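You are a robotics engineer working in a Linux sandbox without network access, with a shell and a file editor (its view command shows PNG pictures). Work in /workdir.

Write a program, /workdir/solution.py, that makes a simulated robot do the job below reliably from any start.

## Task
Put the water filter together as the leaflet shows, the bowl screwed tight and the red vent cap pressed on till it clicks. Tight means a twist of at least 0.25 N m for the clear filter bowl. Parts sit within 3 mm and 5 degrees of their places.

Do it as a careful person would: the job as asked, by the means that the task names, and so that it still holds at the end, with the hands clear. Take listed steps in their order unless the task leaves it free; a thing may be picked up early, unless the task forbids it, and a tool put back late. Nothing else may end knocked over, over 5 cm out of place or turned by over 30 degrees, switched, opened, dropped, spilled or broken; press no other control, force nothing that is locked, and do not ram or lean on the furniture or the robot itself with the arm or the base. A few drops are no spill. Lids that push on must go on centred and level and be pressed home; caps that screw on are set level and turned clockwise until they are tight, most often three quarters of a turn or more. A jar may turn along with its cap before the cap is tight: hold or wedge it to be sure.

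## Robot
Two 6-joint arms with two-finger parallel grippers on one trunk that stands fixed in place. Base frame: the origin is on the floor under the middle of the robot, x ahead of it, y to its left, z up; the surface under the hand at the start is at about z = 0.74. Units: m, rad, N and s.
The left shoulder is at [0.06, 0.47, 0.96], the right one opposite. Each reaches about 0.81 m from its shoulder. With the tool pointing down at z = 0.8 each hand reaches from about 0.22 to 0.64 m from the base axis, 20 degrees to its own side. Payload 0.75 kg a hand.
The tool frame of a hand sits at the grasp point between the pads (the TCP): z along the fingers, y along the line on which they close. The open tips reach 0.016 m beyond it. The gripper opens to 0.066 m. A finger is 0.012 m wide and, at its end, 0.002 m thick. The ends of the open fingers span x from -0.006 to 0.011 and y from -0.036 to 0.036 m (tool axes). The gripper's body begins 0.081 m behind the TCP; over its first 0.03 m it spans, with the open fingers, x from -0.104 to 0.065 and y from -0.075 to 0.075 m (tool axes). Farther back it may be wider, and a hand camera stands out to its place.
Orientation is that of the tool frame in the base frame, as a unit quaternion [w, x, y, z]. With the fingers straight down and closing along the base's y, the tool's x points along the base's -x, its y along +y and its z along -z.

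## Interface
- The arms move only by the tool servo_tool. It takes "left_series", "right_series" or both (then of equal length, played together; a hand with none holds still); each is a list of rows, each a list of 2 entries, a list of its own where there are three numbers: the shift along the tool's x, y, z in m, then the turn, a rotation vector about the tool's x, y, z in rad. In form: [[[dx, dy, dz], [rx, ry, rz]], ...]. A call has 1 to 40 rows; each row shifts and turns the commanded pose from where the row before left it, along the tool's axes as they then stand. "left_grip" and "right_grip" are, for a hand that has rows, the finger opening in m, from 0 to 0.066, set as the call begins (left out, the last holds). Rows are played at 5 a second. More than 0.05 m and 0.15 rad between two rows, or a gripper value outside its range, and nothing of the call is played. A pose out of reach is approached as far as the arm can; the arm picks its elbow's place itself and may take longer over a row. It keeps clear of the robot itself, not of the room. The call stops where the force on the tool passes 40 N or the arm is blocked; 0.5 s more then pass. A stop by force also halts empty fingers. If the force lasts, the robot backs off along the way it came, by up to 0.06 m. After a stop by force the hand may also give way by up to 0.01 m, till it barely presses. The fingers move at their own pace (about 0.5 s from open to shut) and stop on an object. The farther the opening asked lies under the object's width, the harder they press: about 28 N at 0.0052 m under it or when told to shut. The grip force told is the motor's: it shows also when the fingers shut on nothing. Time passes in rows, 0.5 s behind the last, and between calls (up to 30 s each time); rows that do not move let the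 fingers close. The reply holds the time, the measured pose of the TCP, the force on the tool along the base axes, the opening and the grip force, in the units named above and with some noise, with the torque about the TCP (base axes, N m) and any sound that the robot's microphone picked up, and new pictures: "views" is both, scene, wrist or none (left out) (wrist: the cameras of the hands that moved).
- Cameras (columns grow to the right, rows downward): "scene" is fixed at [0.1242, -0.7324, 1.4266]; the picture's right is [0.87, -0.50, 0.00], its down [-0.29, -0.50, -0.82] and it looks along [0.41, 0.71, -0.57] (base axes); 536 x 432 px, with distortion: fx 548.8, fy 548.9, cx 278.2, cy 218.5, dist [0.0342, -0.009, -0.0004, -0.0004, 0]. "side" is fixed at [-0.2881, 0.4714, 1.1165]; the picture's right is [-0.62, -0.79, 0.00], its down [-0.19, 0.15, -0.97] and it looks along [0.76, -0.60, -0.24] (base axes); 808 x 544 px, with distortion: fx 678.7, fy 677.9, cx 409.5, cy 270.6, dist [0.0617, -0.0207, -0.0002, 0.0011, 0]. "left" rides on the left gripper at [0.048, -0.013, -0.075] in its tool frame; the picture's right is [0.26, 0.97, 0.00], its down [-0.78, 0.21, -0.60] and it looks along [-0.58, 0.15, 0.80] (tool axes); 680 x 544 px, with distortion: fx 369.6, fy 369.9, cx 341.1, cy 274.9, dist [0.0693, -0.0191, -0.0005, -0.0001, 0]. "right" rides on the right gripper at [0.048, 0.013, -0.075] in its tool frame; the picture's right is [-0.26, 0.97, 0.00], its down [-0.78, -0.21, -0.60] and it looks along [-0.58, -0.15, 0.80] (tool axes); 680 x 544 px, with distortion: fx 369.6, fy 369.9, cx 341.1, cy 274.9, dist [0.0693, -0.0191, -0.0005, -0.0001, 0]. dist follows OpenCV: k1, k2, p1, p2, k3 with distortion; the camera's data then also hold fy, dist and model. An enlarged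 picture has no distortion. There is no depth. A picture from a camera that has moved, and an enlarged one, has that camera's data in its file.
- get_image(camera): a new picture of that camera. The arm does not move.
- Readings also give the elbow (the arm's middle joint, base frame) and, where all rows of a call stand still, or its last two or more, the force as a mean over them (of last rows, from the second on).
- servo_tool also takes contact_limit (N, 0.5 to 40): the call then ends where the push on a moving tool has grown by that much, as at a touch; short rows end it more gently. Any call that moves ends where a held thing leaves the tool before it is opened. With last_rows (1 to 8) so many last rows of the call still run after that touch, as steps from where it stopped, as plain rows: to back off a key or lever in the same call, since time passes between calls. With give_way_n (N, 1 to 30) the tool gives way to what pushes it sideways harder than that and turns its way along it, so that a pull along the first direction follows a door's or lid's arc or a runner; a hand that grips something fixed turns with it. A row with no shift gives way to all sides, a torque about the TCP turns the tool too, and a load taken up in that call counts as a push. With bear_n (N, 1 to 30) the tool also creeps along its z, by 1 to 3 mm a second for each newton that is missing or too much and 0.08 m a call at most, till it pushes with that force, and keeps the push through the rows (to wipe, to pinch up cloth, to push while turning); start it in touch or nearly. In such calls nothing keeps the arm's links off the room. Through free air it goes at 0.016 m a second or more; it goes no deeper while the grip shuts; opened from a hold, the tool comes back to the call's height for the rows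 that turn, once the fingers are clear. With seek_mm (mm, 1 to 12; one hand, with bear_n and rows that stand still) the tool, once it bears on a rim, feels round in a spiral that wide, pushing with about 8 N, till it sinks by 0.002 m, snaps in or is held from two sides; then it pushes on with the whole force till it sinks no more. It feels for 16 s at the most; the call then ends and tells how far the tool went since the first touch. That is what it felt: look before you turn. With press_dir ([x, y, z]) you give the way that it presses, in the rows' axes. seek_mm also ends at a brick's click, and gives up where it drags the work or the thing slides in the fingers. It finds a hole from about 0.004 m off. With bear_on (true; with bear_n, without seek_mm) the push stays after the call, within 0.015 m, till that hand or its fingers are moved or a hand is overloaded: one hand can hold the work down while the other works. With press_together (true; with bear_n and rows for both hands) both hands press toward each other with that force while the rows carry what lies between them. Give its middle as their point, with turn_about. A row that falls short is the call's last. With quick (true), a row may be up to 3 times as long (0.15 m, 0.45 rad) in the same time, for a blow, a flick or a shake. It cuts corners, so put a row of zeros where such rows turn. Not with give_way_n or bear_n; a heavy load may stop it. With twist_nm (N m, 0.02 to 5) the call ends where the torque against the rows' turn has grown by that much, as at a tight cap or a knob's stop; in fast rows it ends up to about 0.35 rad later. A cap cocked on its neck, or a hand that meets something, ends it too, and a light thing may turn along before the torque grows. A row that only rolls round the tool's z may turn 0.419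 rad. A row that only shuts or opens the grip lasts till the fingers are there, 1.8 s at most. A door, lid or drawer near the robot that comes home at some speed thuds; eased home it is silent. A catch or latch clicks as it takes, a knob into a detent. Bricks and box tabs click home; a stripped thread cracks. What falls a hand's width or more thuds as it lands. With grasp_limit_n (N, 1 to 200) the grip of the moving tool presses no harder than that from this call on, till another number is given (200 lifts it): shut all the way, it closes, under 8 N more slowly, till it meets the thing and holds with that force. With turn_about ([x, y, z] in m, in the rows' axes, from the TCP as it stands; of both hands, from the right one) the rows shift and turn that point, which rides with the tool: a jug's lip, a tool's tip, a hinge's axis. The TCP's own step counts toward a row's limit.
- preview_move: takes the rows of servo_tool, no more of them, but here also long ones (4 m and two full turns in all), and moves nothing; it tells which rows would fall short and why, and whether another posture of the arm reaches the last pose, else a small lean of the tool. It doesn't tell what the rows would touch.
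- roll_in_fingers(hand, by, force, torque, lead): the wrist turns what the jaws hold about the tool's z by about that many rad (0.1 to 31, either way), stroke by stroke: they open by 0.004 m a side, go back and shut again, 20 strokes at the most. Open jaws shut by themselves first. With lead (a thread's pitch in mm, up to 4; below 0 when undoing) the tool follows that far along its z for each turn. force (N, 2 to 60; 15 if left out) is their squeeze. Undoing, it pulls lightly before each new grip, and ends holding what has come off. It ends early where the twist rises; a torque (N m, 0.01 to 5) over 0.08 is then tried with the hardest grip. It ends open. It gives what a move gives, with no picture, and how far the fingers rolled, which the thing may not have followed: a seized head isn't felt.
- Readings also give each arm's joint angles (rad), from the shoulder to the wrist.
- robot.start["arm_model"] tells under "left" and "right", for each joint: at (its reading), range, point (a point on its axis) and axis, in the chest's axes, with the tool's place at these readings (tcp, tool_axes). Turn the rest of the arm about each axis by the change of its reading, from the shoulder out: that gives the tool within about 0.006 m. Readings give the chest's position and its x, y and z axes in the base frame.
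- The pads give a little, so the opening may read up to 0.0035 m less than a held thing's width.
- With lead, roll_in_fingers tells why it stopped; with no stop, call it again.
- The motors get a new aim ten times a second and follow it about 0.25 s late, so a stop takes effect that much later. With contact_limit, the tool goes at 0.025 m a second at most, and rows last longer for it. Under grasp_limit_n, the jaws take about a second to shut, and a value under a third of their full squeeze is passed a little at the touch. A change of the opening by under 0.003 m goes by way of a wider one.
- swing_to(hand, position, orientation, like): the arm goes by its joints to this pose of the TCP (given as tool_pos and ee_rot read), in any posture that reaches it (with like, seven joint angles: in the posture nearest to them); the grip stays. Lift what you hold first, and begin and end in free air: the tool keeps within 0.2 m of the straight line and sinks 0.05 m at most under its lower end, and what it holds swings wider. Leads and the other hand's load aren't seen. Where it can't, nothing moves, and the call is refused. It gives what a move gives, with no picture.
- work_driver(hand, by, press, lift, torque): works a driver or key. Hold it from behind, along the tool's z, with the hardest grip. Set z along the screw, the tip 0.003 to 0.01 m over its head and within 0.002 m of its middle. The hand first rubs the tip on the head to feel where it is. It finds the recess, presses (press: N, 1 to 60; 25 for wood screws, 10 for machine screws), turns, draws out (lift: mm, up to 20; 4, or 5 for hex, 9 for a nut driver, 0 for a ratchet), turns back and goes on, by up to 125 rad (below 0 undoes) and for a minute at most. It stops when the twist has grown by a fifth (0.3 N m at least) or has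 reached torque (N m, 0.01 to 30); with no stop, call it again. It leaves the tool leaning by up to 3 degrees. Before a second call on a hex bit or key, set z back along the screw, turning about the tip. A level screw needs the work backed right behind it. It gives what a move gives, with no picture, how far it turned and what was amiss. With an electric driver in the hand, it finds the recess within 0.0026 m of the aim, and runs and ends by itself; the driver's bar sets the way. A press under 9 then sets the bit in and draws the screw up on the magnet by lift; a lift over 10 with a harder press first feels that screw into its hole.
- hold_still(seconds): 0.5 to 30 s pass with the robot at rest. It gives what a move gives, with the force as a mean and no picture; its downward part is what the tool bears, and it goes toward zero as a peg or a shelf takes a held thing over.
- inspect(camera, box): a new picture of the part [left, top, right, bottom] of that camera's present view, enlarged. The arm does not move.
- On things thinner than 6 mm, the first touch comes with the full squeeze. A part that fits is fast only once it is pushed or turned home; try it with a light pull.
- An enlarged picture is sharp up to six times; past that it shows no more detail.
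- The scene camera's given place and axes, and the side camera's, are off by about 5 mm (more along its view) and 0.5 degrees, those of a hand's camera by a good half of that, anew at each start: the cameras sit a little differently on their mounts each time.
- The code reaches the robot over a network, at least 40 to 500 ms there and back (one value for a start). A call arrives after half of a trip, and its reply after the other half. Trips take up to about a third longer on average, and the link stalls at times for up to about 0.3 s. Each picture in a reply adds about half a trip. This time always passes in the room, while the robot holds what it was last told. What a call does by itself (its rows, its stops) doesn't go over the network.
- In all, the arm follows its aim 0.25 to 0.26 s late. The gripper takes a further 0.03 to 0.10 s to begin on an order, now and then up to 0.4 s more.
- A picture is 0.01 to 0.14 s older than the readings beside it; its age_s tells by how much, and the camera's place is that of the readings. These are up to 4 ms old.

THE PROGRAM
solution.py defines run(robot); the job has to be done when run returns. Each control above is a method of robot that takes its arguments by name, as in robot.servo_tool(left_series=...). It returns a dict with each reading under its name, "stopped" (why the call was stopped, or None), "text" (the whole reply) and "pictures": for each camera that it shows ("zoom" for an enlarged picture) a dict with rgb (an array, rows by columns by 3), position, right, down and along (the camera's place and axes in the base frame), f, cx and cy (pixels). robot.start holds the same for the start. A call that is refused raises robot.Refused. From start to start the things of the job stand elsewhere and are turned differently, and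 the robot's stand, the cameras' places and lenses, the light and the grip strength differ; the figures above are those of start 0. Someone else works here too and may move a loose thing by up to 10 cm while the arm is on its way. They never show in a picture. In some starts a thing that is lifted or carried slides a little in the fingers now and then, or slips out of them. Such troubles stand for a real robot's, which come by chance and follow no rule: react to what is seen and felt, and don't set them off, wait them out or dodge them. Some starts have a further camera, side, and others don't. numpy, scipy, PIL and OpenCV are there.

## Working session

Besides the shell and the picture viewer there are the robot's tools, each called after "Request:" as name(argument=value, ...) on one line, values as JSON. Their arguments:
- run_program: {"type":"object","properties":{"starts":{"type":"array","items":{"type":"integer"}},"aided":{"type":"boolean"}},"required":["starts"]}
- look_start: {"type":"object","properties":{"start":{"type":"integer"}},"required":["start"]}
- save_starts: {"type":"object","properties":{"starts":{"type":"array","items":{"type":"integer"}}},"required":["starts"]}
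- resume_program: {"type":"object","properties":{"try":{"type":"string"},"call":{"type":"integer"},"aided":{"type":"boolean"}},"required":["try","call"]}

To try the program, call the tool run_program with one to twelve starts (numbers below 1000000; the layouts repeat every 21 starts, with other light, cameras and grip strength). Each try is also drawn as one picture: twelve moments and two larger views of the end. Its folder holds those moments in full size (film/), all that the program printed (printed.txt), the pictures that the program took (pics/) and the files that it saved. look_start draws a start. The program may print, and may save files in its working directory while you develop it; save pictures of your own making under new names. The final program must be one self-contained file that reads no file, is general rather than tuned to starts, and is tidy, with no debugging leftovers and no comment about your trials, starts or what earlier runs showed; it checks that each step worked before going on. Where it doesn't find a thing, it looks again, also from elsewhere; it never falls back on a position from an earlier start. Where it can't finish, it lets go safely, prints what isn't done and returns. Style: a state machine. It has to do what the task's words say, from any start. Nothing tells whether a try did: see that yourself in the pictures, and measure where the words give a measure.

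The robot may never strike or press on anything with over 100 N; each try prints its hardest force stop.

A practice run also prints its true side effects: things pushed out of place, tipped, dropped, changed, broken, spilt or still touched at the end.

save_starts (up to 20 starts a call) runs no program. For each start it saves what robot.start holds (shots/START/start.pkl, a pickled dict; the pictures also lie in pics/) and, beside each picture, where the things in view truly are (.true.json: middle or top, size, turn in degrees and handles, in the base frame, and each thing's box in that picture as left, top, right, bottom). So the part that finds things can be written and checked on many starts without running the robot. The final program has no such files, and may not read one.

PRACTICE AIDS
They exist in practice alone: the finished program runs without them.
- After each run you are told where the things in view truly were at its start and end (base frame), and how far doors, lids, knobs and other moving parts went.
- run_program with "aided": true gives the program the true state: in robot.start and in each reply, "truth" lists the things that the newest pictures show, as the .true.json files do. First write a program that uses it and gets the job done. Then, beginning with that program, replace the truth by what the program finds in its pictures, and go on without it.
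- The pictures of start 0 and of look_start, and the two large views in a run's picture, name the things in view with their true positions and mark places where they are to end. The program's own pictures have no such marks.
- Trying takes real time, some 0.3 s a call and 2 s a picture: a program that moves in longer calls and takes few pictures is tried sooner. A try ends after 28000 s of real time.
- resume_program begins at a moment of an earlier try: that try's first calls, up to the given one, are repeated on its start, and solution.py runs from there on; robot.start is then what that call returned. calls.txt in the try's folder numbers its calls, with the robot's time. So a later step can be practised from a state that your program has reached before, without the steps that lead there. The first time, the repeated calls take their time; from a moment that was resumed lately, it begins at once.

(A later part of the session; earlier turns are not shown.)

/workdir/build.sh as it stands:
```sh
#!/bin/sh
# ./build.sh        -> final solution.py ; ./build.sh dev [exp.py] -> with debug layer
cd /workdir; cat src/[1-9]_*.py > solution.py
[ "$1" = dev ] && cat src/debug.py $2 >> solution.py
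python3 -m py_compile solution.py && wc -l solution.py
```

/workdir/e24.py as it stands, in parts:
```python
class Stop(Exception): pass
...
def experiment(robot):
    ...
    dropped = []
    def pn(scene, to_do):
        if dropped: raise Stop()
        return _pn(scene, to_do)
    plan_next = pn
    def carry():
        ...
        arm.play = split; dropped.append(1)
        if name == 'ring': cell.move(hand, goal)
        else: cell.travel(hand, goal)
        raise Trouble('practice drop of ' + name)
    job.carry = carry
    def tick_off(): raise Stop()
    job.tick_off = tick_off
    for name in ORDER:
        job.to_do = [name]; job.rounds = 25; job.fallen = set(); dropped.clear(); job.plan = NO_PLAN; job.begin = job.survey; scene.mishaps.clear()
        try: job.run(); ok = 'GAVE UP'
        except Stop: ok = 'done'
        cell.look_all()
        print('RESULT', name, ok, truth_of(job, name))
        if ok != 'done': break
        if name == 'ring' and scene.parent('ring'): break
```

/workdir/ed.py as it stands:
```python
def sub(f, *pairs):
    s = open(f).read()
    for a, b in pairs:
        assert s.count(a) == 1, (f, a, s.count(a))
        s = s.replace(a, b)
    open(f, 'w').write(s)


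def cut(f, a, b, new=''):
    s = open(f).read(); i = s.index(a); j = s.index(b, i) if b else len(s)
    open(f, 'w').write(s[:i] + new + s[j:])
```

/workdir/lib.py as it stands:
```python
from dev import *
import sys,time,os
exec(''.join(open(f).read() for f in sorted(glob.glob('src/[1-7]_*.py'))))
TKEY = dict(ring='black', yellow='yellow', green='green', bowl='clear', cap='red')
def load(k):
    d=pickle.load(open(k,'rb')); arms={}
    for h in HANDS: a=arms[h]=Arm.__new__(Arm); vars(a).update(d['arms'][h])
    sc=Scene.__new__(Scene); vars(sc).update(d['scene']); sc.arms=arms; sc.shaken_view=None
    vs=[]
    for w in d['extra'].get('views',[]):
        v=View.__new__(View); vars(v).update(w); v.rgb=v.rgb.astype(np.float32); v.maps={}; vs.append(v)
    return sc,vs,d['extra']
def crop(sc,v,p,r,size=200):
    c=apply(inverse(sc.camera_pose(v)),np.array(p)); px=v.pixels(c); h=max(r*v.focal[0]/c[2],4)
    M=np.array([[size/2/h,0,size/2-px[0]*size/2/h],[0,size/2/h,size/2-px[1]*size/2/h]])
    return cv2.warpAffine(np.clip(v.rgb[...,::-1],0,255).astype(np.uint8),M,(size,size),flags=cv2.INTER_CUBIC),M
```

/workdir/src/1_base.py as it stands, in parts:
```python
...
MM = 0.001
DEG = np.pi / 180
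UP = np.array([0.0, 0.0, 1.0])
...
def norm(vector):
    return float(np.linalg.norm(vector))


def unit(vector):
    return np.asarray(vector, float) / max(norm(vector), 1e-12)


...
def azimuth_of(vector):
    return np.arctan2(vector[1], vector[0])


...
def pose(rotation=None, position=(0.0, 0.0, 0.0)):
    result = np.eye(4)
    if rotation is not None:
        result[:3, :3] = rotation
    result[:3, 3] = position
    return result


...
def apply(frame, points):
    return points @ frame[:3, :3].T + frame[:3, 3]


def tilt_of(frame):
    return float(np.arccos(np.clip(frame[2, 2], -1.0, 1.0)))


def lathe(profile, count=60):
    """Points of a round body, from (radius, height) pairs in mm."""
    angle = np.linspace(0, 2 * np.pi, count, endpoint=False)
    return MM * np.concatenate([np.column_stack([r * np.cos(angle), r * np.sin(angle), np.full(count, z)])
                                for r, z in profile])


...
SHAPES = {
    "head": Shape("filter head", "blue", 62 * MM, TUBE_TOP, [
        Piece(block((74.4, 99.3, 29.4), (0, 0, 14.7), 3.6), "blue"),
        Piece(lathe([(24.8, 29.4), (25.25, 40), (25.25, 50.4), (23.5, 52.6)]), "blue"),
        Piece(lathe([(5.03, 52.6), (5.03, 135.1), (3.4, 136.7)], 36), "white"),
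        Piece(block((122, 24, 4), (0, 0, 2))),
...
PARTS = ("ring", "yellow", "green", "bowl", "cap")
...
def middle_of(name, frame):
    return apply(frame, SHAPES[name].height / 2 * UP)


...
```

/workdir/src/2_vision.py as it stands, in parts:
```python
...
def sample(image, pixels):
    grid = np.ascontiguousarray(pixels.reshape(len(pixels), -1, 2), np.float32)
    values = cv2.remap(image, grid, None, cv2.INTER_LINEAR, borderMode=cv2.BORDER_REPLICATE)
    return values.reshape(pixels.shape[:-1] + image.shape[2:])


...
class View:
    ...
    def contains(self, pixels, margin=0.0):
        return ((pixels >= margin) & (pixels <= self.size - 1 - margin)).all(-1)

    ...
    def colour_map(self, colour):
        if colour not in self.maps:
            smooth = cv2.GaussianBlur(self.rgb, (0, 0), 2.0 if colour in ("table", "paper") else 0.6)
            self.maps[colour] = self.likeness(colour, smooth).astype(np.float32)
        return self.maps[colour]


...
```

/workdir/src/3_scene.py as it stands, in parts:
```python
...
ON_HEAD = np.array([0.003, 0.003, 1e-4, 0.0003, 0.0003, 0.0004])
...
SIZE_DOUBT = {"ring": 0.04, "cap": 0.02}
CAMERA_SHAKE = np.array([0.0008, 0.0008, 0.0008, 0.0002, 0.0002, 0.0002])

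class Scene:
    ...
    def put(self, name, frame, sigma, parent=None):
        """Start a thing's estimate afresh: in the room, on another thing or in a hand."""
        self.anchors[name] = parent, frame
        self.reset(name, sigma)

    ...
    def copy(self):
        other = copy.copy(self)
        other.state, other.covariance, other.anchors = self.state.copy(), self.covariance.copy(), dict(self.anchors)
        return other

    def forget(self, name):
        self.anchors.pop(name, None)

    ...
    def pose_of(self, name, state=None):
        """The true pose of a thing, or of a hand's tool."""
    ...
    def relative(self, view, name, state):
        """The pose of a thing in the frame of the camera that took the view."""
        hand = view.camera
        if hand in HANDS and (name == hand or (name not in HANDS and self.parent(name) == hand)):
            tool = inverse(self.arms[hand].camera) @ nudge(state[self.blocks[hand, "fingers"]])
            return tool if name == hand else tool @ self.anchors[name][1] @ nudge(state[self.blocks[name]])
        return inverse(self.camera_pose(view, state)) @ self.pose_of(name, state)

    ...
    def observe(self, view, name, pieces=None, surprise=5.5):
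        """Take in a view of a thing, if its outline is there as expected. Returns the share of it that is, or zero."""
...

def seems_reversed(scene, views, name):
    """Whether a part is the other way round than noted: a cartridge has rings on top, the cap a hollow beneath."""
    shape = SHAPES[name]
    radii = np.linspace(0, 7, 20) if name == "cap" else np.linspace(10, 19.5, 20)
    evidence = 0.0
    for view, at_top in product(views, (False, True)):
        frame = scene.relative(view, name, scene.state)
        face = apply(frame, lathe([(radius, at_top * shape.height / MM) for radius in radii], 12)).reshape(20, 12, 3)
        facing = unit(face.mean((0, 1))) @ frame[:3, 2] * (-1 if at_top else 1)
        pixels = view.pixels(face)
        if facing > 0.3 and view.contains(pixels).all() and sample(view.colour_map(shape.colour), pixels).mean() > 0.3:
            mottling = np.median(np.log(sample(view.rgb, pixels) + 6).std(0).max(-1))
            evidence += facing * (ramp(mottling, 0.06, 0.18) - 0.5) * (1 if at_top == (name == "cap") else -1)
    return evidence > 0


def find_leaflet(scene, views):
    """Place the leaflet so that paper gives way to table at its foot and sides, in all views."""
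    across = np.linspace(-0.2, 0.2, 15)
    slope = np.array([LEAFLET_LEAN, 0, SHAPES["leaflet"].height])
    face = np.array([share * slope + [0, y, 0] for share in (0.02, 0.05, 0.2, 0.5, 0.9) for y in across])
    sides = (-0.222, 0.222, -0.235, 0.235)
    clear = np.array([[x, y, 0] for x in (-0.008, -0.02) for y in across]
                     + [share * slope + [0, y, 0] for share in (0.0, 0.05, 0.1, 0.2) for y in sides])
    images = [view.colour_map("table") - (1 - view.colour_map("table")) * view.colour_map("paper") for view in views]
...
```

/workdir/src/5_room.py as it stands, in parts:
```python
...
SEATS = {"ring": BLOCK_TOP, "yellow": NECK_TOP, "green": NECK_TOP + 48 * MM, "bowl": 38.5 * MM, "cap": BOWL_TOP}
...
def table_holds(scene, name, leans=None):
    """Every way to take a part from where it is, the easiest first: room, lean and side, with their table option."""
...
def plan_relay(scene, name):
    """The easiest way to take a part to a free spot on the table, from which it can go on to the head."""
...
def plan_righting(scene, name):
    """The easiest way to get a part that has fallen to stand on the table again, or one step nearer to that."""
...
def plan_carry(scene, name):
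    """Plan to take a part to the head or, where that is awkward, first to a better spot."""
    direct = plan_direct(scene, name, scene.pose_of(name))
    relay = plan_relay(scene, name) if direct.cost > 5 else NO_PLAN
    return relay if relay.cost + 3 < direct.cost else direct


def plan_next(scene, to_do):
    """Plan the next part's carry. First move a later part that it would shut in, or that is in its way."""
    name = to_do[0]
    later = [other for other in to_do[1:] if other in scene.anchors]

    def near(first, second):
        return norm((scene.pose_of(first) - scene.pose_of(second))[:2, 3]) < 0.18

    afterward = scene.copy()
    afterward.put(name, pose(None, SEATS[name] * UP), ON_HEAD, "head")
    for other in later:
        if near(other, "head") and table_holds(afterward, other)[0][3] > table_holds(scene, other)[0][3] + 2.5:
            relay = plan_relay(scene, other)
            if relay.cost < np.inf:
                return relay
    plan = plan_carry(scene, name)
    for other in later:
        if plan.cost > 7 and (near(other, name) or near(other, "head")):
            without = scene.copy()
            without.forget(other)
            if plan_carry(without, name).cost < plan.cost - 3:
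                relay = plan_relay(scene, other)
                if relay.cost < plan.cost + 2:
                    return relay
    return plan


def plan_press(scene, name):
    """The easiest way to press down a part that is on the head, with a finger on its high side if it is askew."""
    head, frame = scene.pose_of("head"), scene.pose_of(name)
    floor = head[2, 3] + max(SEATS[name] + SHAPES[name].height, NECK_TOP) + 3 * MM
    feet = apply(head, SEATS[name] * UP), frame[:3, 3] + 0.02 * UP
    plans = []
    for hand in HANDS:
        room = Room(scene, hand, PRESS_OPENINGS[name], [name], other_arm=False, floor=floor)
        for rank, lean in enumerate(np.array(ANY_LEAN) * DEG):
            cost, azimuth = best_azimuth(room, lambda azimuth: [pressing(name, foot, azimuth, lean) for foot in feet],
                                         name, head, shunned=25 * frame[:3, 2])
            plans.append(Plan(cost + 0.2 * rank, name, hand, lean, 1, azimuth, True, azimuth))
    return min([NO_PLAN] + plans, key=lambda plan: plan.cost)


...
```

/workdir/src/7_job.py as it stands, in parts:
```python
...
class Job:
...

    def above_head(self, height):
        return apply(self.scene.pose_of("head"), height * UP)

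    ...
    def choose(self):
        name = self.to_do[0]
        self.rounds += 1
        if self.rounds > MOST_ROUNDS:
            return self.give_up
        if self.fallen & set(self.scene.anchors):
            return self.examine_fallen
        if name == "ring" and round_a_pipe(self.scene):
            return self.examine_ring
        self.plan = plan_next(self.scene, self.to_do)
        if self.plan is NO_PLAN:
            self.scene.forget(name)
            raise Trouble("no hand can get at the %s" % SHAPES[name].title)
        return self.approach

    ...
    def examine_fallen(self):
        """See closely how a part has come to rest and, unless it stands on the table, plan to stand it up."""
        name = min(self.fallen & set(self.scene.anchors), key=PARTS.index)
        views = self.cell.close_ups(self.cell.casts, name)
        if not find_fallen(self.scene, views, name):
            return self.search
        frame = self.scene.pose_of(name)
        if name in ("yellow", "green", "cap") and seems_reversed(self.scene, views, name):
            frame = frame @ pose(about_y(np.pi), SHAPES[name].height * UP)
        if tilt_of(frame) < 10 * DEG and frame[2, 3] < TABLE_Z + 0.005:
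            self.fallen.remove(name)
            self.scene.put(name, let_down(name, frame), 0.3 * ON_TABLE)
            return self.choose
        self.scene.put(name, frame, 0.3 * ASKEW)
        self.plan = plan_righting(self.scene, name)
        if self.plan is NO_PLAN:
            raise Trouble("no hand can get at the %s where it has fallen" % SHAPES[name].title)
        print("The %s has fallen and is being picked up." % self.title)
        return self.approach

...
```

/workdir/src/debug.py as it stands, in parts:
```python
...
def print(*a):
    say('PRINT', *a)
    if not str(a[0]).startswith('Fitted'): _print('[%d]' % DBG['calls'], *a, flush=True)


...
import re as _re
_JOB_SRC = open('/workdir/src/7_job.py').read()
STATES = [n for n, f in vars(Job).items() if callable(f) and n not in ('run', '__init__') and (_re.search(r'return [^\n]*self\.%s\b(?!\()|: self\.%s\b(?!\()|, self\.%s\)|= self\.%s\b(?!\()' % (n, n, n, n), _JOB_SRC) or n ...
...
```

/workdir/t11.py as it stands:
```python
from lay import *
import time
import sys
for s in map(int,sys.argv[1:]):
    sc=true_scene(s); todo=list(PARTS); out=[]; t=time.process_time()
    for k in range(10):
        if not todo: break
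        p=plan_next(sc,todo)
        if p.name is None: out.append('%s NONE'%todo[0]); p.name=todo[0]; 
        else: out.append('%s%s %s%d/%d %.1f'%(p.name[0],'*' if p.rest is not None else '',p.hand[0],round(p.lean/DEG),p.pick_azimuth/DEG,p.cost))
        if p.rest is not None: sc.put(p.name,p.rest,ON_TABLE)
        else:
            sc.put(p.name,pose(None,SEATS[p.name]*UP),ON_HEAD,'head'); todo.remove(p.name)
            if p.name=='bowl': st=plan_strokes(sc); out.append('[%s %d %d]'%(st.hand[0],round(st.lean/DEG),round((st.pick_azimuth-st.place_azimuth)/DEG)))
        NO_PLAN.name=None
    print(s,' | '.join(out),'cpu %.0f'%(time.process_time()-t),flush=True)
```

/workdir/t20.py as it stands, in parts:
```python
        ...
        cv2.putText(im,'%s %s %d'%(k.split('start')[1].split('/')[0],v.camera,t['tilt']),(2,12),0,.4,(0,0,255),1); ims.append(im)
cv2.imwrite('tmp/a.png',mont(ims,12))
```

Request:
run_program(starts=[1003,1004,1006,1009], aided=true)

```text
start 1003: the program crashed; ended at 9 s after 6 calls; force stops 0; side effects: none; picture: runs/048_start1003/film.png
truly, at the start (base frame, m): black seal ring middle [0.461, 0.327, 0.744], turned -18.0 degrees; yellow softener cartridge middle [0.427, -0.107, 0.764], turned 137.0 degrees; green carbon cartridge middle [0.468, 0.158, 0.756], turned 179.0 degrees; clear filter bowl middle [0.432, 0.074, 0.799], turned -21.0 degrees; red vent cap middle [0.496, 0.227, 0.748], turned -68.0 degrees
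truly, at the end (base frame, m): black seal ring middle [0.461, 0.327, 0.744], turned -18.0 degrees; yellow softener cartridge middle [0.427, -0.107, 0.764], turned 137.0 degrees; green carbon cartridge middle [0.468, 0.158, 0.756], turned 179.0 degrees; clear filter bowl middle [0.432, 0.074, 0.799], turned -21.0 degrees; red vent cap middle [0.496, 0.227, 0.748], turned -68.0 degrees
Traceback (most recent call last):
  File "solution.py", line 2461, in run
    try: (globals().get('experiment') or _run)(Spy(robot))
         ~~~~~~~~~~~~~~~~~~~~~~~~~~~~~~~~~~~~~^^^^^^^^^^^^
  File "solution.py", line 2512, in experiment
    try: job.run(); ok = 'GAVE UP'
         ~~~~~~~^^
  File "solution.py", line 1707, in run
    state = state()
  File "solution.py", line 2412, in g
    keep(self.cell, '%03d_%s' % (DBG['calls'], n), job={k: vars(v) if isinstance(v, Plan) else v for k, v in vars(self).items() if k not in ('cell', 'scene', 'begin')}, state=n)
    ~~~~^^^^^^^^^^^^^^^^^^^^^^^^^^^^^^^^^^^^^^^^^^^^^^^^^^^^^^^^^^^^^^^^^^^^^^^^^^^^^^^^^^^^^^^^^^^^^^^^^^^^^^^^^^^^^^^^^^^^^^^^^^^^^^^^^^^^^^^^^^^^^^^^^^^^^^^^^^^^^^^^^^^^^^^^^
  File "solution.py", line 2448, in keep
    pickle.dump(d, open('keep_%s.pkl' % tag, 'wb'))
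    ~~~~~~~~~~~^^^^^^^^^^^^^^^^^^^^^^^^^^^^^^^^^^^^
AttributeError: Can't get local object 'experiment.<locals>.carry'

start 1004: the program crashed; ended at 10 s after 6 calls; force stops 0; side effects: none; picture: runs/048_start1004/film.png
truly, at the start (base frame, m): black seal ring middle [0.488, -0.241, 0.744], turned 62.0 degrees; yellow softener cartridge middle [0.488, -0.122, 0.764], turned -47.0 degrees; green carbon cartridge middle [0.535, 0.265, 0.756], turned -67.0 degrees; clear filter bowl middle [0.592, -0.366, 0.799], turned 95.0 degrees; red vent cap middle [0.476, 0.079, 0.748], turned 71.0 degrees
truly, at the end (base frame, m): black seal ring middle [0.488, -0.241, 0.744], turned 62.0 degrees; yellow softener cartridge middle [0.488, -0.122, 0.764], turned -47.0 degrees; green carbon cartridge middle [0.535, 0.265, 0.756], turned -67.0 degrees; clear filter bowl middle [0.592, -0.366, 0.799], turned 95.0 degrees; red vent cap middle [0.476, 0.079, 0.748], turned 71.0 degrees
Traceback (most recent call last):
  File "solution.py", line 2461, in run
    try: (globals().get('experiment') or _run)(Spy(robot))
         ~~~~~~~~~~~~~~~~~~~~~~~~~~~~~~~~~~~~~^^^^^^^^^^^^
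  File "solution.py", line 2512, in experiment
    try: job.run(); ok = 'GAVE UP'
         ~~~~~~~^^
  File "solution.py", line 1707, in run
    state = state()
  File "solution.py", line 2412, in g
    keep(self.cell, '%03d_%s' % (DBG['calls'], n), job={k: vars(v) if isinstance(v, Plan) else v for k, v in vars(self).items() if k not in ('cell', 'scene', 'begin')}, state=n)
    ~~~~^^^^^^^^^^^^^^^^^^^^^^^^^^^^^^^^^^^^^^^^^^^^^^^^^^^^^^^^^^^^^^^^^^^^^^^^^^^^^^^^^^^^^^^^^^^^^^^^^^^^^^^^^^^^^^^^^^^^^^^^^^^^^^^^^^^^^^^^^^^^^^^^^^^^^^^^^^^^^^^^^^^^^^^^^
  File "solution.py", line 2448, in keep
    pickle.dump(d, open('keep_%s.pkl' % tag, 'wb'))
    ~~~~~~~~~~~^^^^^^^^^^^^^^^^^^^^^^^^^^^^^^^^^^^^
AttributeError: Can't get local object 'experiment.<locals>.carry'

start 1006: the program crashed; ended at 9 s after 6 calls; force stops 0; side effects: none; picture: runs/048_start1006/film.png
truly, at the start (base frame, m): black seal ring middle [0.313, 0.008, 0.744], turned 14.0 degrees; yellow softener cartridge middle [0.355, -0.157, 0.764], turned -163.0 degrees; green carbon cartridge middle [0.596, 0.152, 0.756], turned -69.0 degrees; clear filter bowl middle [0.518, -0.168, 0.799], turned 165.0 degrees; red vent cap middle [0.618, 0.291, 0.748], turned 16.0 degrees
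truly, at the end (base frame, m): black seal ring middle [0.313, 0.008, 0.744], turned 14.0 degrees; yellow softener cartridge middle [0.355, -0.157, 0.764], turned -163.0 degrees; green carbon cartridge middle [0.596, 0.152, 0.756], turned -69.0 degrees; clear filter bowl middle [0.518, -0.168, 0.799], turned 165.0 degrees; red vent cap middle [0.618, 0.291, 0.748], turned 16.0 degrees
Traceback (most recent call last):
  File "solution.py", line 2461, in run
    try: (globals().get('experiment') or _run)(Spy(robot))
         ~~~~~~~~~~~~~~~~~~~~~~~~~~~~~~~~~~~~~^^^^^^^^^^^^
  File "solution.py", line 2512, in experiment
    try: job.run(); ok = 'GAVE UP'
         ~~~~~~~^^
  File "solution.py", line 1707, in run
    state = state()
  File "solution.py", line 2412, in g
    keep(self.cell, '%03d_%s' % (DBG['calls'], n), job={k: vars(v) if isinstance(v, Plan) else v for k, v in vars(self).items() if k not in ('cell', 'scene', 'begin')}, state=n)
    ~~~~^^^^^^^^^^^^^^^^^^^^^^^^^^^^^^^^^^^^^^^^^^^^^^^^^^^^^^^^^^^^^^^^^^^^^^^^^^^^^^^^^^^^^^^^^^^^^^^^^^^^^^^^^^^^^^^^^^^^^^^^^^^^^^^^^^^^^^^^^^^^^^^^^^^^^^^^^^^^^^^^^^^^^^^^^
  File "solution.py", line 2448, in keep
    pickle.dump(d, open('keep_%s.pkl' % tag, 'wb'))
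    ~~~~~~~~~~~^^^^^^^^^^^^^^^^^^^^^^^^^^^^^^^^^^^^
AttributeError: Can't get local object 'experiment.<locals>.carry'

start 1009: the program crashed; ended at 10 s after 6 calls; force stops 0; side effects: none; picture: runs/048_start1009/film.png
truly, at the start (base frame, m): black seal ring middle [0.425, -0.067, 0.744], turned 76.0 degrees; yellow softener cartridge middle [0.362, -0.223, 0.764], turned 169.0 degrees; green carbon cartridge middle [0.48, 0.313, 0.756], turned 60.0 degrees; clear filter bowl middle [0.584, -0.244, 0.799], turned -175.0 degrees; red vent cap middle [0.516, 0.242, 0.748], turned 163.0 degrees
truly, at the end (base frame, m): black seal ring middle [0.425, -0.067, 0.744], turned 76.0 degrees; yellow softener cartridge middle [0.362, -0.223, 0.764], turned 169.0 degrees; green carbon cartridge middle [0.48, 0.313, 0.756], turned 60.0 degrees; clear filter bowl middle [0.584, -0.244, 0.799], turned -175.0 degrees; red vent cap middle [0.516, 0.242, 0.748], turned 163.0 degrees
Traceback (most recent call last):
  File "solution.py", line 2461, in run
    try: (globals().get('experiment') or _run)(Spy(robot))
         ~~~~~~~~~~~~~~~~~~~~~~~~~~~~~~~~~~~~~^^^^^^^^^^^^
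  File "solution.py", line 2512, in experiment
    try: job.run(); ok = 'GAVE UP'
         ~~~~~~~^^
  File "solution.py", line 1707, in run
    state = state()
  File "solution.py", line 2412, in g
    keep(self.cell, '%03d_%s' % (DBG['calls'], n), job={k: vars(v) if isinstance(v, Plan) else v for k, v in vars(self).items() if k not in ('cell', 'scene', 'begin')}, state=n)
    ~~~~^^^^^^^^^^^^^^^^^^^^^^^^^^^^^^^^^^^^^^^^^^^^^^^^^^^^^^^^^^^^^^^^^^^^^^^^^^^^^^^^^^^^^^^^^^^^^^^^^^^^^^^^^^^^^^^^^^^^^^^^^^^^^^^^^^^^^^^^^^^^^^^^^^^^^^^^^^^^^^^^^^^^^^^^^
  File "solution.py", line 2448, in keep
    pickle.dump(d, open('keep_%s.pkl' % tag, 'wb'))
    ~~~~~~~~~~~^^^^^^^^^^^^^^^^^^^^^^^^^^^^^^^^^^^^
AttributeError: Can't get local object 'experiment.<locals>.carry'
```

```bash
cd /workdir && sed -i "s/if k not in ('cell', 'scene', 'begin')}/if k not in ('cell', 'scene') and not callable(v)}/" src/debug.py; ./build.sh dev tmp/e.py
```

```text
2517 solution.py
```

Request:
run_program(starts=[1003,1004,1006,1009], aided=true)

```text
start 1003: the program ran to its end; ended at 292 s after 237 calls; force stops 0; side effects: none; picture: runs/049_start1003/film.png
truly, at the start (base frame, m): black seal ring middle [0.461, 0.327, 0.744], turned -18.0 degrees; yellow softener cartridge middle [0.427, -0.107, 0.764], turned 137.0 degrees; green carbon cartridge middle [0.468, 0.158, 0.756], turned 179.0 degrees; clear filter bowl middle [0.432, 0.074, 0.799], turned -21.0 degrees; red vent cap middle [0.496, 0.227, 0.748], turned -68.0 degrees
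truly, at the end (base frame, m): black seal ring middle [0.461, 0.327, 0.744], turned -18.0 degrees; yellow softener cartridge middle [0.453, -0.087, 0.764], turned 145.0 degrees; green carbon cartridge middle [0.516, 0.184, 0.756], turned 179.0 degrees; clear filter bowl middle [0.432, 0.074, 0.799], turned -21.0 degrees; red vent cap middle [0.483, 0.156, 0.749], turned -8.0 degrees
[21] Setback: practice drop of cap.
[40] RESULT cap done true(0) [541. 230. 748.] tilt 0 yaw -85.0
[55] Setback: practice drop of green.
[75] RESULT green done true(0) [516. 184. 756.] tilt 0 yaw 179.0
[89] Setback: practice drop of yellow.
[108] RESULT yellow done true(0) [453. -87. 764.] tilt 0 yaw 145.0
[122] Setback: practice drop of cap.
[137] Setback: no hand can get at the red vent cap where it has fallen.
[145] Setback: no hand can get at the red vent cap where it has fallen.
[153] Setback: no hand can get at the red vent cap where it has fallen.
[161] Setback: no hand can get at the red vent cap where it has fallen.
[169] Setback: no hand can get at the red vent cap where it has fallen.
[177] Setback: no hand can get at the red vent cap where it has fallen.
[185] Setback: no hand can get at the red vent cap where it has fallen.
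[193] Setback: no hand can get at the red vent cap where it has fallen.
[201] Setback: no hand can get at the red vent cap where it has fallen.
[209] Setback: no hand can get at the red vent cap where it has fallen.
[217] Setback: no hand can get at the red vent cap where it has fallen.
[225] Setback: no hand can get at the red vent cap where it has fallen.
[233] Setback: no hand can get at the red vent cap where it has fallen.
[233] Not done: red vent cap.
[237] RESULT cap GAVE UP true(0) [483. 156. 749.] tilt 90 yaw -8.0

start 1004: the program ran to its end; ended at 861 s after 433 calls; force stops 0; side effects: filter resin was dropped, not set down; filter bowl was dropped, not set down; picture: runs/049_start1004/film.png
truly, at the start (base frame, m): black seal ring middle [0.488, -0.241, 0.744], turned 62.0 degrees; yellow softener cartridge middle [0.488, -0.122, 0.764], turned -47.0 degrees; green carbon cartridge middle [0.535, 0.265, 0.756], turned -67.0 degrees; clear filter bowl middle [0.592, -0.366, 0.799], turned 95.0 degrees; red vent cap middle [0.476, 0.079, 0.748], turned 71.0 degrees
truly, at the end (base frame, m): black seal ring middle [0.488, -0.241, 0.744], turned 62.0 degrees; yellow softener cartridge middle [0.382, -0.161, 0.764], turned 103.0 degrees; green carbon cartridge middle [0.499, 0.127, 0.756], turned -95.0 degrees; clear filter bowl middle [0.395, -0.11, 0.77], turned 62.0 degrees; red vent cap middle [0.422, 0.057, 0.748], turned -75.0 degrees
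[13] Setback: the red vent cap is not where it was.
[30] Setback: practice drop of cap.
[45] The red vent cap has fallen and is being picked up.
[71] The red vent cap has fallen and is being picked up.
[101] RESULT cap done true(0) [344. -60. 748.] tilt 0 yaw -81.0
[115] Setback: practice drop of green.
[134] RESULT green done true(0) [499. 127. 756.] tilt 0 yaw -95.0
[149] Setback: practice drop of yellow.
[164] The yellow softener cartridge has fallen and is being picked up.
[190] The yellow softener cartridge has fallen and is being picked up.
[219] RESULT yellow done true(0) [ 382. -160.  764.] tilt 0 yaw 103.0
[233] Setback: practice drop of cap.
[248] The red vent cap has fallen and is being picked up.
[273] The red vent cap has fallen and is being picked up.
[303] RESULT cap done true(0) [422.  57. 748.] tilt 0 yaw -75.0
[318] Setback: practice drop of bowl.
[333] Setback: no hand can get at the clear filter bowl where it has fallen.
[341] Setback: no hand can get at the clear filter bowl where it has fallen.
[349] Setback: no hand can get at the clear filter bowl where it has fallen.
[357] Setback: no hand can get at the clear filter bowl where it has fallen.
[365] Setback: no hand can get at the clear filter bowl where it has fallen.
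[373] Setback: no hand can get at the clear filter bowl where it has fallen.
[381] Setback: no hand can get at the clear filter bowl where it has fallen.
[389] Setback: no hand can get at the clear filter bowl where it has fallen.
[397] Setback: no hand can get at the clear filter bowl where it has fallen.
[405] Setback: no hand can get at the clear filter bowl where it has fallen.
[413] Setback: no hand can get at the clear filter bowl where it has fallen.
[421] Setback: no hand can get at the clear filter bowl where it has fallen.
[429] Setback: no hand can get at the clear filter bowl where it has fallen.
[429] Not done: clear filter bowl.
[433] RESULT bowl GAVE UP true(0) [ 395. -110.  770.] tilt 90 yaw 62.0

start 1006: the program ran to its end; ended at 580 s after 320 calls; force stops 0; side effects: none; picture: runs/049_start1006/film.png
truly, at the start (base frame, m): black seal ring middle [0.313, 0.008, 0.744], turned 14.0 degrees; yellow softener cartridge middle [0.355, -0.157, 0.764], turned -163.0 degrees; green carbon cartridge middle [0.596, 0.152, 0.756], turned -69.0 degrees; clear filter bowl middle [0.518, -0.168, 0.799], turned 165.0 degrees; red vent cap middle [0.618, 0.291, 0.748], turned 16.0 degrees
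truly, at the end (base frame, m): black seal ring middle [0.52, 0.05, 0.774], turned 25.0 degrees; yellow softener cartridge middle [0.341, -0.122, 0.764], turned -35.0 degrees; green carbon cartridge middle [0.469, 0.292, 0.756], turned -87.0 degrees; clear filter bowl middle [0.489, -0.066, 0.799], turned -176.0 degrees; red vent cap middle [0.422, -0.062, 0.748], turned -148.0 degrees; leaflet middle [0.785, 0.037, 0.873], turned -100.0 degrees
[21] Setback: practice drop of cap.
[40] RESULT cap done true(0) [530. 170. 748.] tilt 0 yaw 1.0
[55] Setback: practice drop of green.
[73] RESULT green done true(0) [469. 292. 756.] tilt 0 yaw -87.0
[79] Setback: the yellow softener cartridge is not where it was.
[96] Setback: practice drop of yellow.
[111] The yellow softener cartridge has fallen and is being picked up.
[142] RESULT yellow done true(0) [ 341. -122.  764.] tilt 0 yaw -35.0
[157] Setback: practice drop of cap.
[172] The red vent cap has fallen and is being picked up.
[199] The red vent cap has fallen and is being picked up.
[228] RESULT cap done true(0) [422. -62. 748.] tilt 0 yaw -148.0
[245] Setback: practice drop of bowl.
[264] RESULT bowl done true(0) [489. -66. 799.] tilt 0 yaw -176.0
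[281] Setback: practice drop of ring.
[299] Setback: the black seal ring is not seen in its place.
[320] RESULT ring done true(0) [520.  50. 774.] tilt 0 yaw 25.0

start 1009: the program ran to its end; ended at 740 s after 368 calls; force stops 0; side effects: none; picture: runs/049_start1009/film.png
truly, at the start (base frame, m): black seal ring middle [0.425, -0.067, 0.744], turned 76.0 degrees; yellow softener cartridge middle [0.362, -0.223, 0.764], turned 169.0 degrees; green carbon cartridge middle [0.48, 0.313, 0.756], turned 60.0 degrees; clear filter bowl middle [0.584, -0.244, 0.799], turned -175.0 degrees; red vent cap middle [0.516, 0.242, 0.748], turned 163.0 degrees
truly, at the end (base frame, m): black seal ring middle [0.403, -0.1, 0.744], turned -154.0 degrees; yellow softener cartridge middle [0.324, -0.143, 0.764], turned -82.0 degrees; green carbon cartridge middle [0.477, 0.154, 0.756], turned 45.0 degrees; clear filter bowl middle [0.408, 0.038, 0.799], turned 16.0 degrees; red vent cap middle [0.38, 0.118, 0.748], turned -88.0 degrees; leaflet middle [0.76, -0.05, 0.873], turned -94.0 degrees
[21] Setback: practice drop of cap.
[36] The red vent cap has fallen and is being picked up.
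[66] RESULT cap done true(0) [323.  77. 748.] tilt 0 yaw -14.0
[81] Setback: practice drop of green.
[100] RESULT green done true(0) [477. 154. 756.] tilt 0 yaw 45.0
[118] Setback: practice drop of yellow.
[133] The yellow softener cartridge has fallen and is being picked up.
[162] RESULT yellow done true(0) [ 324. -143.  764.] tilt 0 yaw -82.0
[177] Setback: practice drop of cap.
[192] The red vent cap has fallen and is being picked up.
[216] The red vent cap has fallen and is being picked up.
[245] RESULT cap done true(0) [380. 118. 748.] tilt 0 yaw -88.0
[260] Setback: practice drop of bowl.
[275] The clear filter bowl has fallen and is being picked up.
[302] RESULT bowl done true(0) [408.  38. 799.] tilt 0 yaw 16.0
[319] Setback: practice drop of ring.
[334] The black seal ring has fallen and is being picked up.
[368] RESULT ring done true(0) [ 403. -100.  744.] tilt 0 yaw -154.0
```

```bash
cd /workdir && grep -h -E "REV|heard|STATE approach.*array|TROUBLE" runs/049_start100[469]/log.txt | grep -v "no hand" | cut -c1-170; grep -h REV runs/049_start1003/log.txt | head -5
```

```text
[ 13  48.3] TROUBLE in approach the red vent cap is not where it was
[ 30  82.9]    !! servo_tool ['heard: thud']
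[ 45  96.5] REV cap True est tilt 3 az 80 true(0) [444.  56. 748.] tilt 180 yaw 31.0
[ 45  96.5] STATE approach cap right cost 8.6 lean -40 side 1 az 219 60 spot (array([ 0.336, -0.067,  0.749]), 90)
[ 71 156.5] REV cap False est tilt 89 az 60 true(0) [342. -60. 749.] tilt 90 yaw 151.0
[ 71 156.5] STATE approach cap left cost 1.3 lean 50 side 1 az -119 95 spot (array([ 0.34, -0.06,  0.74]), 0)
[ 97 211.3] REV cap False est tilt 0 az -125 true(0) [344. -60. 748.] tilt 0 yaw -81.0
[130 261.0] REV green False est tilt 0 az 169 true(0) [499. 127. 756.] tilt 0 yaw -95.0
[149 307.3]    !! servo_tool ['heard: thud']
[164 324.4] REV yellow True est tilt 0 az -113 true(0) [ 379. -122.  764.] tilt 180 yaw -142.0
[164 324.4] STATE approach yellow left cost 8.8 lean -40 side 1 az 110 -60 spot (array([0.368, 0.061, 0.762]), 90)
[190 390.7] REV yellow True est tilt 90 az 120 true(0) [381.  44. 762.] tilt 90 yaw 30.0
[190 390.7] STATE approach yellow right cost 1.9 lean -30 side 1 az -59 44 spot (array([ 0.38, -0.16,  0.74]), 0)
[215 447.0] REV yellow False est tilt 1 az -142 true(0) [ 382. -160.  764.] tilt 0 yaw 103.0
[233 485.1]    !! servo_tool ['heard: thud']
[248 497.9] REV cap True est tilt 2 az 74 true(0) [ 402. -123.  749.] tilt 180 yaw 46.0
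[248 497.9] STATE approach cap left cost 11.2 lean -40 side 1 az 90 -60 spot (array([0.336, 0.067, 0.749]), 90)
[273 557.0] REV cap False est tilt 89 az -61 true(0) [339.  59. 749.] tilt 90 yaw -150.0
[273 557.0] STATE approach cap right cost 1.1 lean 50 side 1 az 119 250 spot (array([0.42, 0.06, 0.74]), 0)
[299 613.1] REV cap False est tilt 2 az 72 true(0) [422.  57. 748.] tilt 0 yaw -75.0
[318 656.0]    !! servo_tool ['heard: thud']
[ 21  62.6]    !! servo_tool ['heard: thud']
[ 36  73.6] REV cap False est tilt 3 az -82 true(0) [530. 170. 748.] tilt 0 yaw 1.0
[ 55 109.3]    !! servo_tool ['heard: thud']
[ 69 121.5] REV green False est tilt 0 az 177 true(0) [469. 292. 756.] tilt 0 yaw -87.0
[ 79 137.8] TROUBLE in approach the yellow softener cartridge is not where it was
[111 183.3] REV yellow False est tilt 90 az 114 true(0) [452. 108. 761.] tilt 90 yaw -156.0
[111 183.3] STATE approach yellow left cost 1.3 lean 50 side 1 az -65 100 spot (array([ 0.34, -0.12,  0.74]), 0)
[138 238.2] REV yellow False est tilt 0 az -64 true(0) [ 341. -122.  764.] tilt 0 yaw -35.0
[157 281.4]    !! servo_tool ['heard: thud']
[172 292.0] REV cap True est tilt 6 az -80 true(0) [365. 253. 749.] tilt 180 yaw 42.0
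[172 292.0] STATE approach cap left cost 8.7 lean 50 side 1 az -35 -89 spot (array([0.32 , 0.131, 0.749]), 90)
[199 343.0] REV cap False est tilt 88 az 89 true(0) [322. 138. 749.] tilt 90 yaw -1.0
[199 343.0] STATE approach cap left cost 1.0 lean 50 side 1 az -90 109 spot (array([ 0.42, -0.06,  0.74]), 0)
[224 390.9] REV cap False est tilt 3 az -96 true(0) [422. -62. 748.] tilt 0 yaw -148.0
[299 540.4] TROUBLE in check the black seal ring is not seen in its place
[ 21  59.2]    !! servo_tool ['heard: thud']
[ 36  71.5] REV cap False est tilt 87 az 78 true(0) [471.  17. 749.] tilt 90 yaw 168.0
[ 36  71.5] STATE approach cap left cost 7.0 lean -40 side 1 az 78 -63 spot (array([0.32, 0.08, 0.74]), 0)
[ 62 126.9] REV cap False est tilt 0 az -90 true(0) [323.  77. 748.] tilt 0 yaw -14.0
[ 96 173.3] REV green False est tilt 0 az 115 true(0) [477. 154. 756.] tilt 0 yaw 45.0
[133 234.3] REV yellow True est tilt 90 az -29 true(0) [ 321. -125.  762.] tilt 90 yaw -119.0
[133 234.3] STATE approach yellow left cost 3.5 lean 40 side 1 az -29 90 spot (array([ 0.32, -0.14,  0.74]), 0)
[158 288.6] REV yellow False est tilt 0 az -115 true(0) [ 324. -143.  764.] tilt 0 yaw -82.0
[177 333.3]    !! servo_tool ['heard: thud']
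[192 344.9] REV cap True est tilt 6 az -112 true(0) [425. -76. 749.] tilt 180 yaw 39.0
[192 344.9] STATE approach cap left cost 13.6 lean -40 side 1 az 93 -90 spot (array([0.32 , 0.088, 0.749]), 90)
[216 404.6] REV cap False est tilt 89 az -90 true(0) [326.  77. 749.] tilt 90 yaw -180.0
[216 404.6] STATE approach cap right cost 0.7 lean 50 side 1 az 89 234 spot (array([0.38, 0.12, 0.74]), 0)
[241 454.1] REV cap False est tilt 3 az -133 true(0) [380. 118. 748.] tilt 0 yaw -88.0
[275 509.5] STATE approach bowl right cost 1.6 lean 50 side 1 az 32 251 spot (array([0.4 , 0.04, 0.74]), 0)
[334 641.8] STATE approach ring right cost 4.5 lean -20 side 1 az 266 47 spot (array([ 0.4 , -0.1 ,  0.74]), 0)
[ 36  68.4] REV cap False est tilt 2 az -44 true(0) [541. 230. 748.] tilt 0 yaw -85.0
[ 71 114.9] REV green False est tilt 0 az 120 true(0) [516. 184. 756.] tilt 0 yaw 179.0
[104 159.3] REV yellow False est tilt 0 az -110 true(0) [453. -87. 764.] tilt 0 yaw 145.0
[137 202.2] REV cap False est tilt 91 az -97 true(0) [483. 156. 749.] tilt 90 yaw -8.0
[145 209.9] REV cap False est tilt 91 az -97 true(0) [483. 156. 749.] tilt 90 yaw -8.0
```

```bash
cd /workdir && cat > t23.py <<'E'
from lib import *
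import collections
D=collections.defaultdict(list); tiles=[]
for k in sorted(glob.glob('runs/%s*/keep_zoom*'%sys.argv[1])):
    sc,vs,e=load(k); name=e['name']; shape=SHAPES[name]
    if name not in sc.anchors: continue
    rev=seems_reversed(sc,vs,name)
    radii = np.linspace(0, 7, 20) if name == "cap" else np.linspace(10, 19.5, 20)
    for view, at_top in product(vs, (False, True)):
        frame = sc.relative(view, name, sc.state)
        face = apply(frame, lathe([(radius, at_top * shape.height / MM) for radius in radii], 12)).reshape(20, 12, 3)
        facing = unit(face.mean((0, 1))) @ frame[:3, 2] * (-1 if at_top else 1)
        pixels = view.pixels(face)
        if facing > 0.3 and view.contains(pixels).all():
            col=sample(view.colour_map(shape.colour), pixels).mean()
            m = np.median(np.log(sample(view.rgb, pixels) + 6).std(0).max(-1))
            D[name,'top' if at_top!=rev else 'foot'].append((round(float(m),2),round(float(col),1),view.camera[:2],round(float(facing),1)))
            if name=='cap':
                im,_=crop(sc,view,middle_of(name,sc.pose_of(name)),.016,110); cv2.putText(im,'%s %.2f'%('top' if at_top!=rev else 'foot',m),(2,12),0,.4,(0,0,0),1); tiles.append((at_top!=rev,m,im))
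for k in sorted(D): print(k,' '.join('%.2f/%.1f/%s%.1f'%x for x in sorted(set(D[k]))))
tiles=[t[2] for t in sorted(tiles,key=lambda t:t[:2])]; tiles=tiles[::max(len(tiles)//48,1)][:60]
tiles+=[tiles[0]*0]*(-len(tiles)%12); cv2.imwrite('tmp/a.png',np.vstack([np.hstack(tiles[i:i+12]) for i in range(0,len(tiles),12)]))
E
OMP_NUM_THREADS=1 python3 t23.py 049
```

```text
('cap', 'foot') 0.03/0.0/sc0.7 0.04/0.0/ri0.5 0.04/0.0/sc0.6 0.05/0.0/ri0.8 0.21/1.0/si0.4 0.23/1.0/le0.5 0.31/0.0/ri0.7 0.31/1.0/si0.4 0.33/1.0/le0.4 0.35/1.0/le0.4 0.36/1.0/le0.4 0.36/1.0/le0.5 0.36/1.0/ri0.5 0.37/1.0/le0.4 0.44/1.0/le0.7 0.45/1.0/sc0.7 0.48/1.0/sc0.6 0.49/1.0/sc0.6 0.51/1.0/sc0.6 0.52/1.0/sc0.6 0.53/1.0/le0.8 0.53/1.0/sc0.6 0.54/1.0/sc0.6 0.54/1.0/sc0.8 0.58/1.0/ri0.8 0.59/1.0/le0.9 0.59/1.0/si0.6 0.60/1.0/si0.5 0.60/1.0/si0.8 0.61/1.0/si0.8 0.66/0.6/si0.5 0.67/1.0/le0.9 0.69/1.0/ri0.7 0.72/1.0/ri0.9 0.88/1.0/sc0.8
('cap', 'top') 0.01/0.0/ri0.6 0.01/0.0/ri0.7 0.01/0.0/ri0.8 0.01/1.0/ri0.9 0.02/0.0/ri0.7 0.02/1.0/le0.4 0.02/1.0/sc0.8 0.03/0.0/si0.5 0.03/1.0/le0.7 0.03/1.0/ri0.9 0.03/1.0/sc0.8 0.03/1.0/si0.5 0.04/0.0/si0.6 0.04/1.0/le0.7 0.04/1.0/si0.4 0.04/1.0/si0.5 0.04/1.0/si0.7 0.05/0.0/ri0.9 0.05/0.0/sc0.6 0.05/0.0/si0.6 0.05/1.0/le0.6 0.05/1.0/le0.9 0.05/1.0/sc0.7 0.06/0.0/ri0.9 0.06/0.9/ri0.5 0.07/0.0/ri0.9 0.07/0.0/sc0.6 0.07/0.9/le0.7 0.07/1.0/sc0.7 0.08/1.0/sc0.5 0.10/0.9/le0.7 0.10/0.9/ri0.4 0.11/0.0/sc0.6 0.20/0.0/le0.7 0.20/0.9/ri0.7 0.28/0.7/sc0.6
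('green', 'top') 0.04/0.4/ri0.4 0.08/0.5/si0.5 0.09/0.8/si0.4 0.09/0.9/ri0.5 0.10/0.5/ri0.4 0.10/0.8/ri0.4 0.10/0.8/si0.4 0.12/0.7/sc0.9 0.14/0.8/si0.5 0.15/0.9/sc0.6 0.18/0.8/sc0.8 0.19/0.7/le0.6 0.19/0.7/le0.7 0.20/0.7/le0.7 0.22/0.7/le0.8
('yellow', 'foot') 0.02/1.0/ri0.7 0.03/0.5/le0.4 0.04/1.0/si0.5 0.05/1.0/le0.9 0.07/0.3/sc0.8 0.07/1.0/ri0.6 0.11/0.0/sc0.5
('yellow', 'top') 0.01/0.0/le0.4 0.02/0.0/si0.4 0.02/0.1/ri0.6 0.03/0.2/sc0.5 0.06/0.1/sc0.6 0.11/0.3/sc0.7 0.17/0.1/si0.5 0.24/0.3/le0.4 0.27/0.5/ri0.6 0.29/0.6/le0.5 0.31/0.4/sc0.8 0.32/0.6/sc0.6 0.34/0.7/si0.6 0.35/0.6/ri0.7 0.36/0.6/le0.7 0.36/0.6/le0.8 0.36/0.6/si0.6 0.37/0.6/si0.5 0.39/0.4/ri0.7 0.40/0.6/le0.8
```

View /workdir/tmp/a.png

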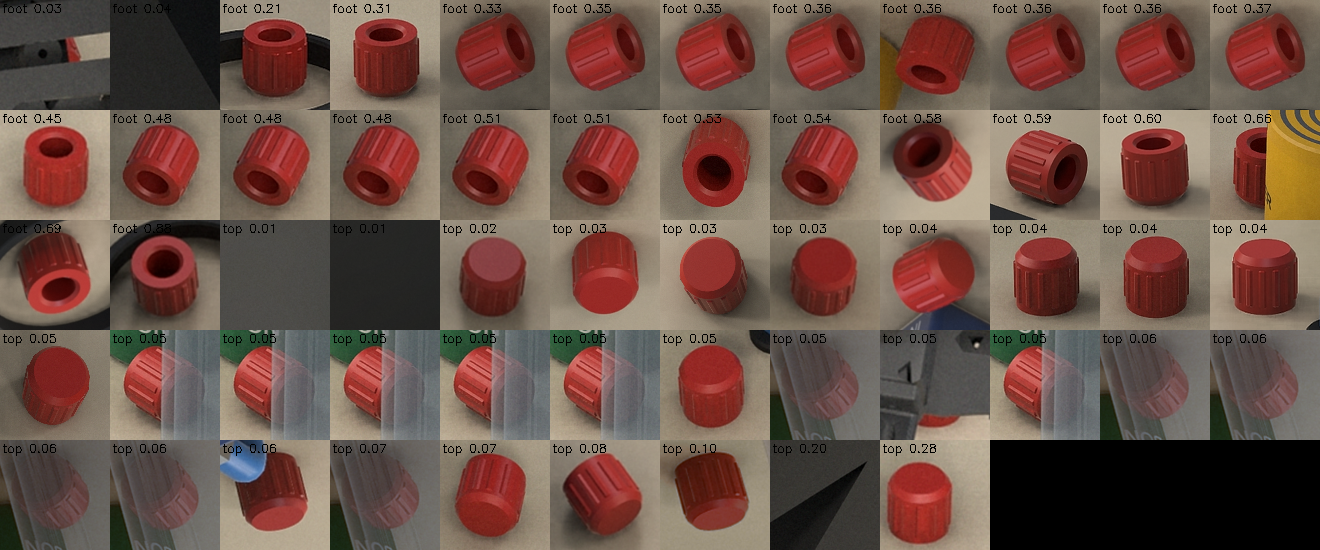

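```bash
cd /workdir && cat > tmp/p.py <<'E'
from ed import *
cut('src/3_scene.py', 'def seems_reversed(', 'def find_leaflet(', '''def seems_reversed(scene, views, name):
    """Whether a part is the other way round than noted: a cartridge has rings on top, the cap a hollow beneath."""
    radii = np.linspace(0, 7, 20) if name == "cap" else np.linspace(10, 19.5, 20)
    evidence = 0.0
    for view in views:
        trial = scene.copy()
        if not trial.observe(view, name):
            continue
        frame = trial.relative(view, name, trial.state)
        facing = unit(middle_of(name, frame)) @ frame[:3, 2]
        at_top = facing < 0
        pixels = view.pixels(apply(frame, lathe([(radius, at_top * SHAPES[name].height / MM) for radius in radii], 12)))
        if abs(facing) > 0.3 and sample(view.colour_map(SHAPES[name].colour), pixels).mean() > 0.3:
            mottling = np.median(np.log(sample(view.rgb, pixels) + 6).reshape(20, 12, 3).std(0).max(-1))
            marked = np.clip(np.log2(mottling / MARKED_END[name] + 1e-6), -1, 1)
            evidence += abs(facing) * (marked if at_top == (name == "cap") else -marked)
    return evidence > 0


''')
sub('src/3_scene.py', ('CAMERA_SHAKE = ', '''# How mottled an end of a part must look to be the marked one.
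MARKED_END = {"yellow": 0.13, "green": 0.075, "cap": 0.17}
CAMERA_SHAKE = '''))
cut('src/5_room.py', 'def plan_next(', 'def plan_press(', '''def neighbours(scene, first, second):
    return norm((scene.pose_of(first) - scene.pose_of(second))[:2, 3]) < 0.18


def plan_with_room(planner, scene, name, others):
    """A planner's plan for a part or, if another part makes that awkward, a plan to move the other one."""
    plan = planner(scene, name)
    for other in others:
        if plan.cost > 7 and (neighbours(scene, other, name) or neighbours(scene, other, "head")):
            without = scene.copy()
            without.forget(other)
            if planner(without, name).cost < plan.cost - 3:
                relay = plan_relay(scene, other)
                if relay.cost < plan.cost + 2:
                    return relay
    return plan


def plan_next(scene, name, later):
    """Plan the next part's carry. First move a later part that it would shut in, or that is in its way."""
    afterward = scene.copy()
    afterward.put(name, pose(None, SEATS[name] * UP), ON_HEAD, "head")
    for other in later:
        if neighbours(scene, other, "head") and table_holds(afterward, other)[0][3] > table_holds(scene, other)[0][3] + 2.5:
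            relay = plan_relay(scene, other)
            if relay.cost < np.inf:
                return relay
    return plan_with_room(plan_carry, scene, name, later)


''')
sub('src/7_job.py',
("plan_next(self.scene, self.to_do)", "plan_next(self.scene, name, self.standing(self.to_do[1:]))"),
('if name in ("yellow", "green", "cap") and seems', 'if name in MARKED_END and seems'),
("self.plan = plan_righting(self.scene, name)", "self.plan = plan_with_room(plan_righting, self.scene, name, self.standing(self.to_do))"),
('''        print("The %s has fallen and is being picked up." % self.title)
''', ''),
('''    def above_head(self''', '''    def standing(self, names):
        return [name for name in names if name in self.scene.anchors and name not in self.fallen]

    def above_head(self'''))
sub('t11.py', ("plan_next(sc,todo)", "plan_next(sc,todo[0],todo[1:])"))
sub('e24.py', ("def pn(scene, to_do):", "def pn(*a):"), ("_pn(scene, to_do)", "_pn(*a)"),
 ("job.to_do = [name];", "job.to_do = [name] + [o for o in PARTS if o != name];"),
 ("        if dropped: raise Stop()\n        return _pn(*a)", "        if dropped: raise Stop()\n        return plan_carry(a[0], a[1])"))
E
python3 tmp/p.py; cat > t24.py <<'E'
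from lib import *
for k in sys.argv[1:]:
    sc,vs,e=load(k); fallen=e['job']['fallen']; name=list(fallen)[0]; t=time.time()
    for o in sc.anchors: print(o,np.round(middle_of(o,sc.pose_of(o)),3),round(tilt_of(sc.pose_of(o))/DEG),round(azimuth_of(sc.pose_of(o)[:3,2])/DEG))
    p=plan_with_room(plan_righting,sc,name,[o for o in PARTS if o!=name]); print(p.name,p.cost,p.hand,time.time()-t)
E
OMP_NUM_THREADS=1 python3 t24.py $(ls runs/049_start1003/keep_*examine* | tail -1) $(ls runs/049_start1004/keep_*examine* | tail -1)
```

```text
leaflet [0.677 0.042 0.872] 0 0
head [0.519 0.056 0.808] 0 67
ring [0.459 0.332 0.744] 0 -5
bowl [0.431 0.079 0.799] 0 -81
green [0.515 0.189 0.756] 0 0
yellow [ 0.452 -0.082  0.764] 0 0
cap [0.481 0.162 0.75 ] 90 -97
green 1.6455778241288401 left 6.1236512660980225
leaflet [ 0.658 -0.026  0.872] 0 0
head [ 0.521 -0.049  0.808] 0 73
ring [ 0.489 -0.24   0.744] 0 15
green [0.5   0.128 0.756] 0 73
yellow [ 0.382 -0.16   0.764] 0 0
cap [0.423 0.058 0.748] 0 -96
bowl [ 0.396 -0.108  0.769] 90 151
yellow 1.3093521078584105 right 7.051501512527466
```

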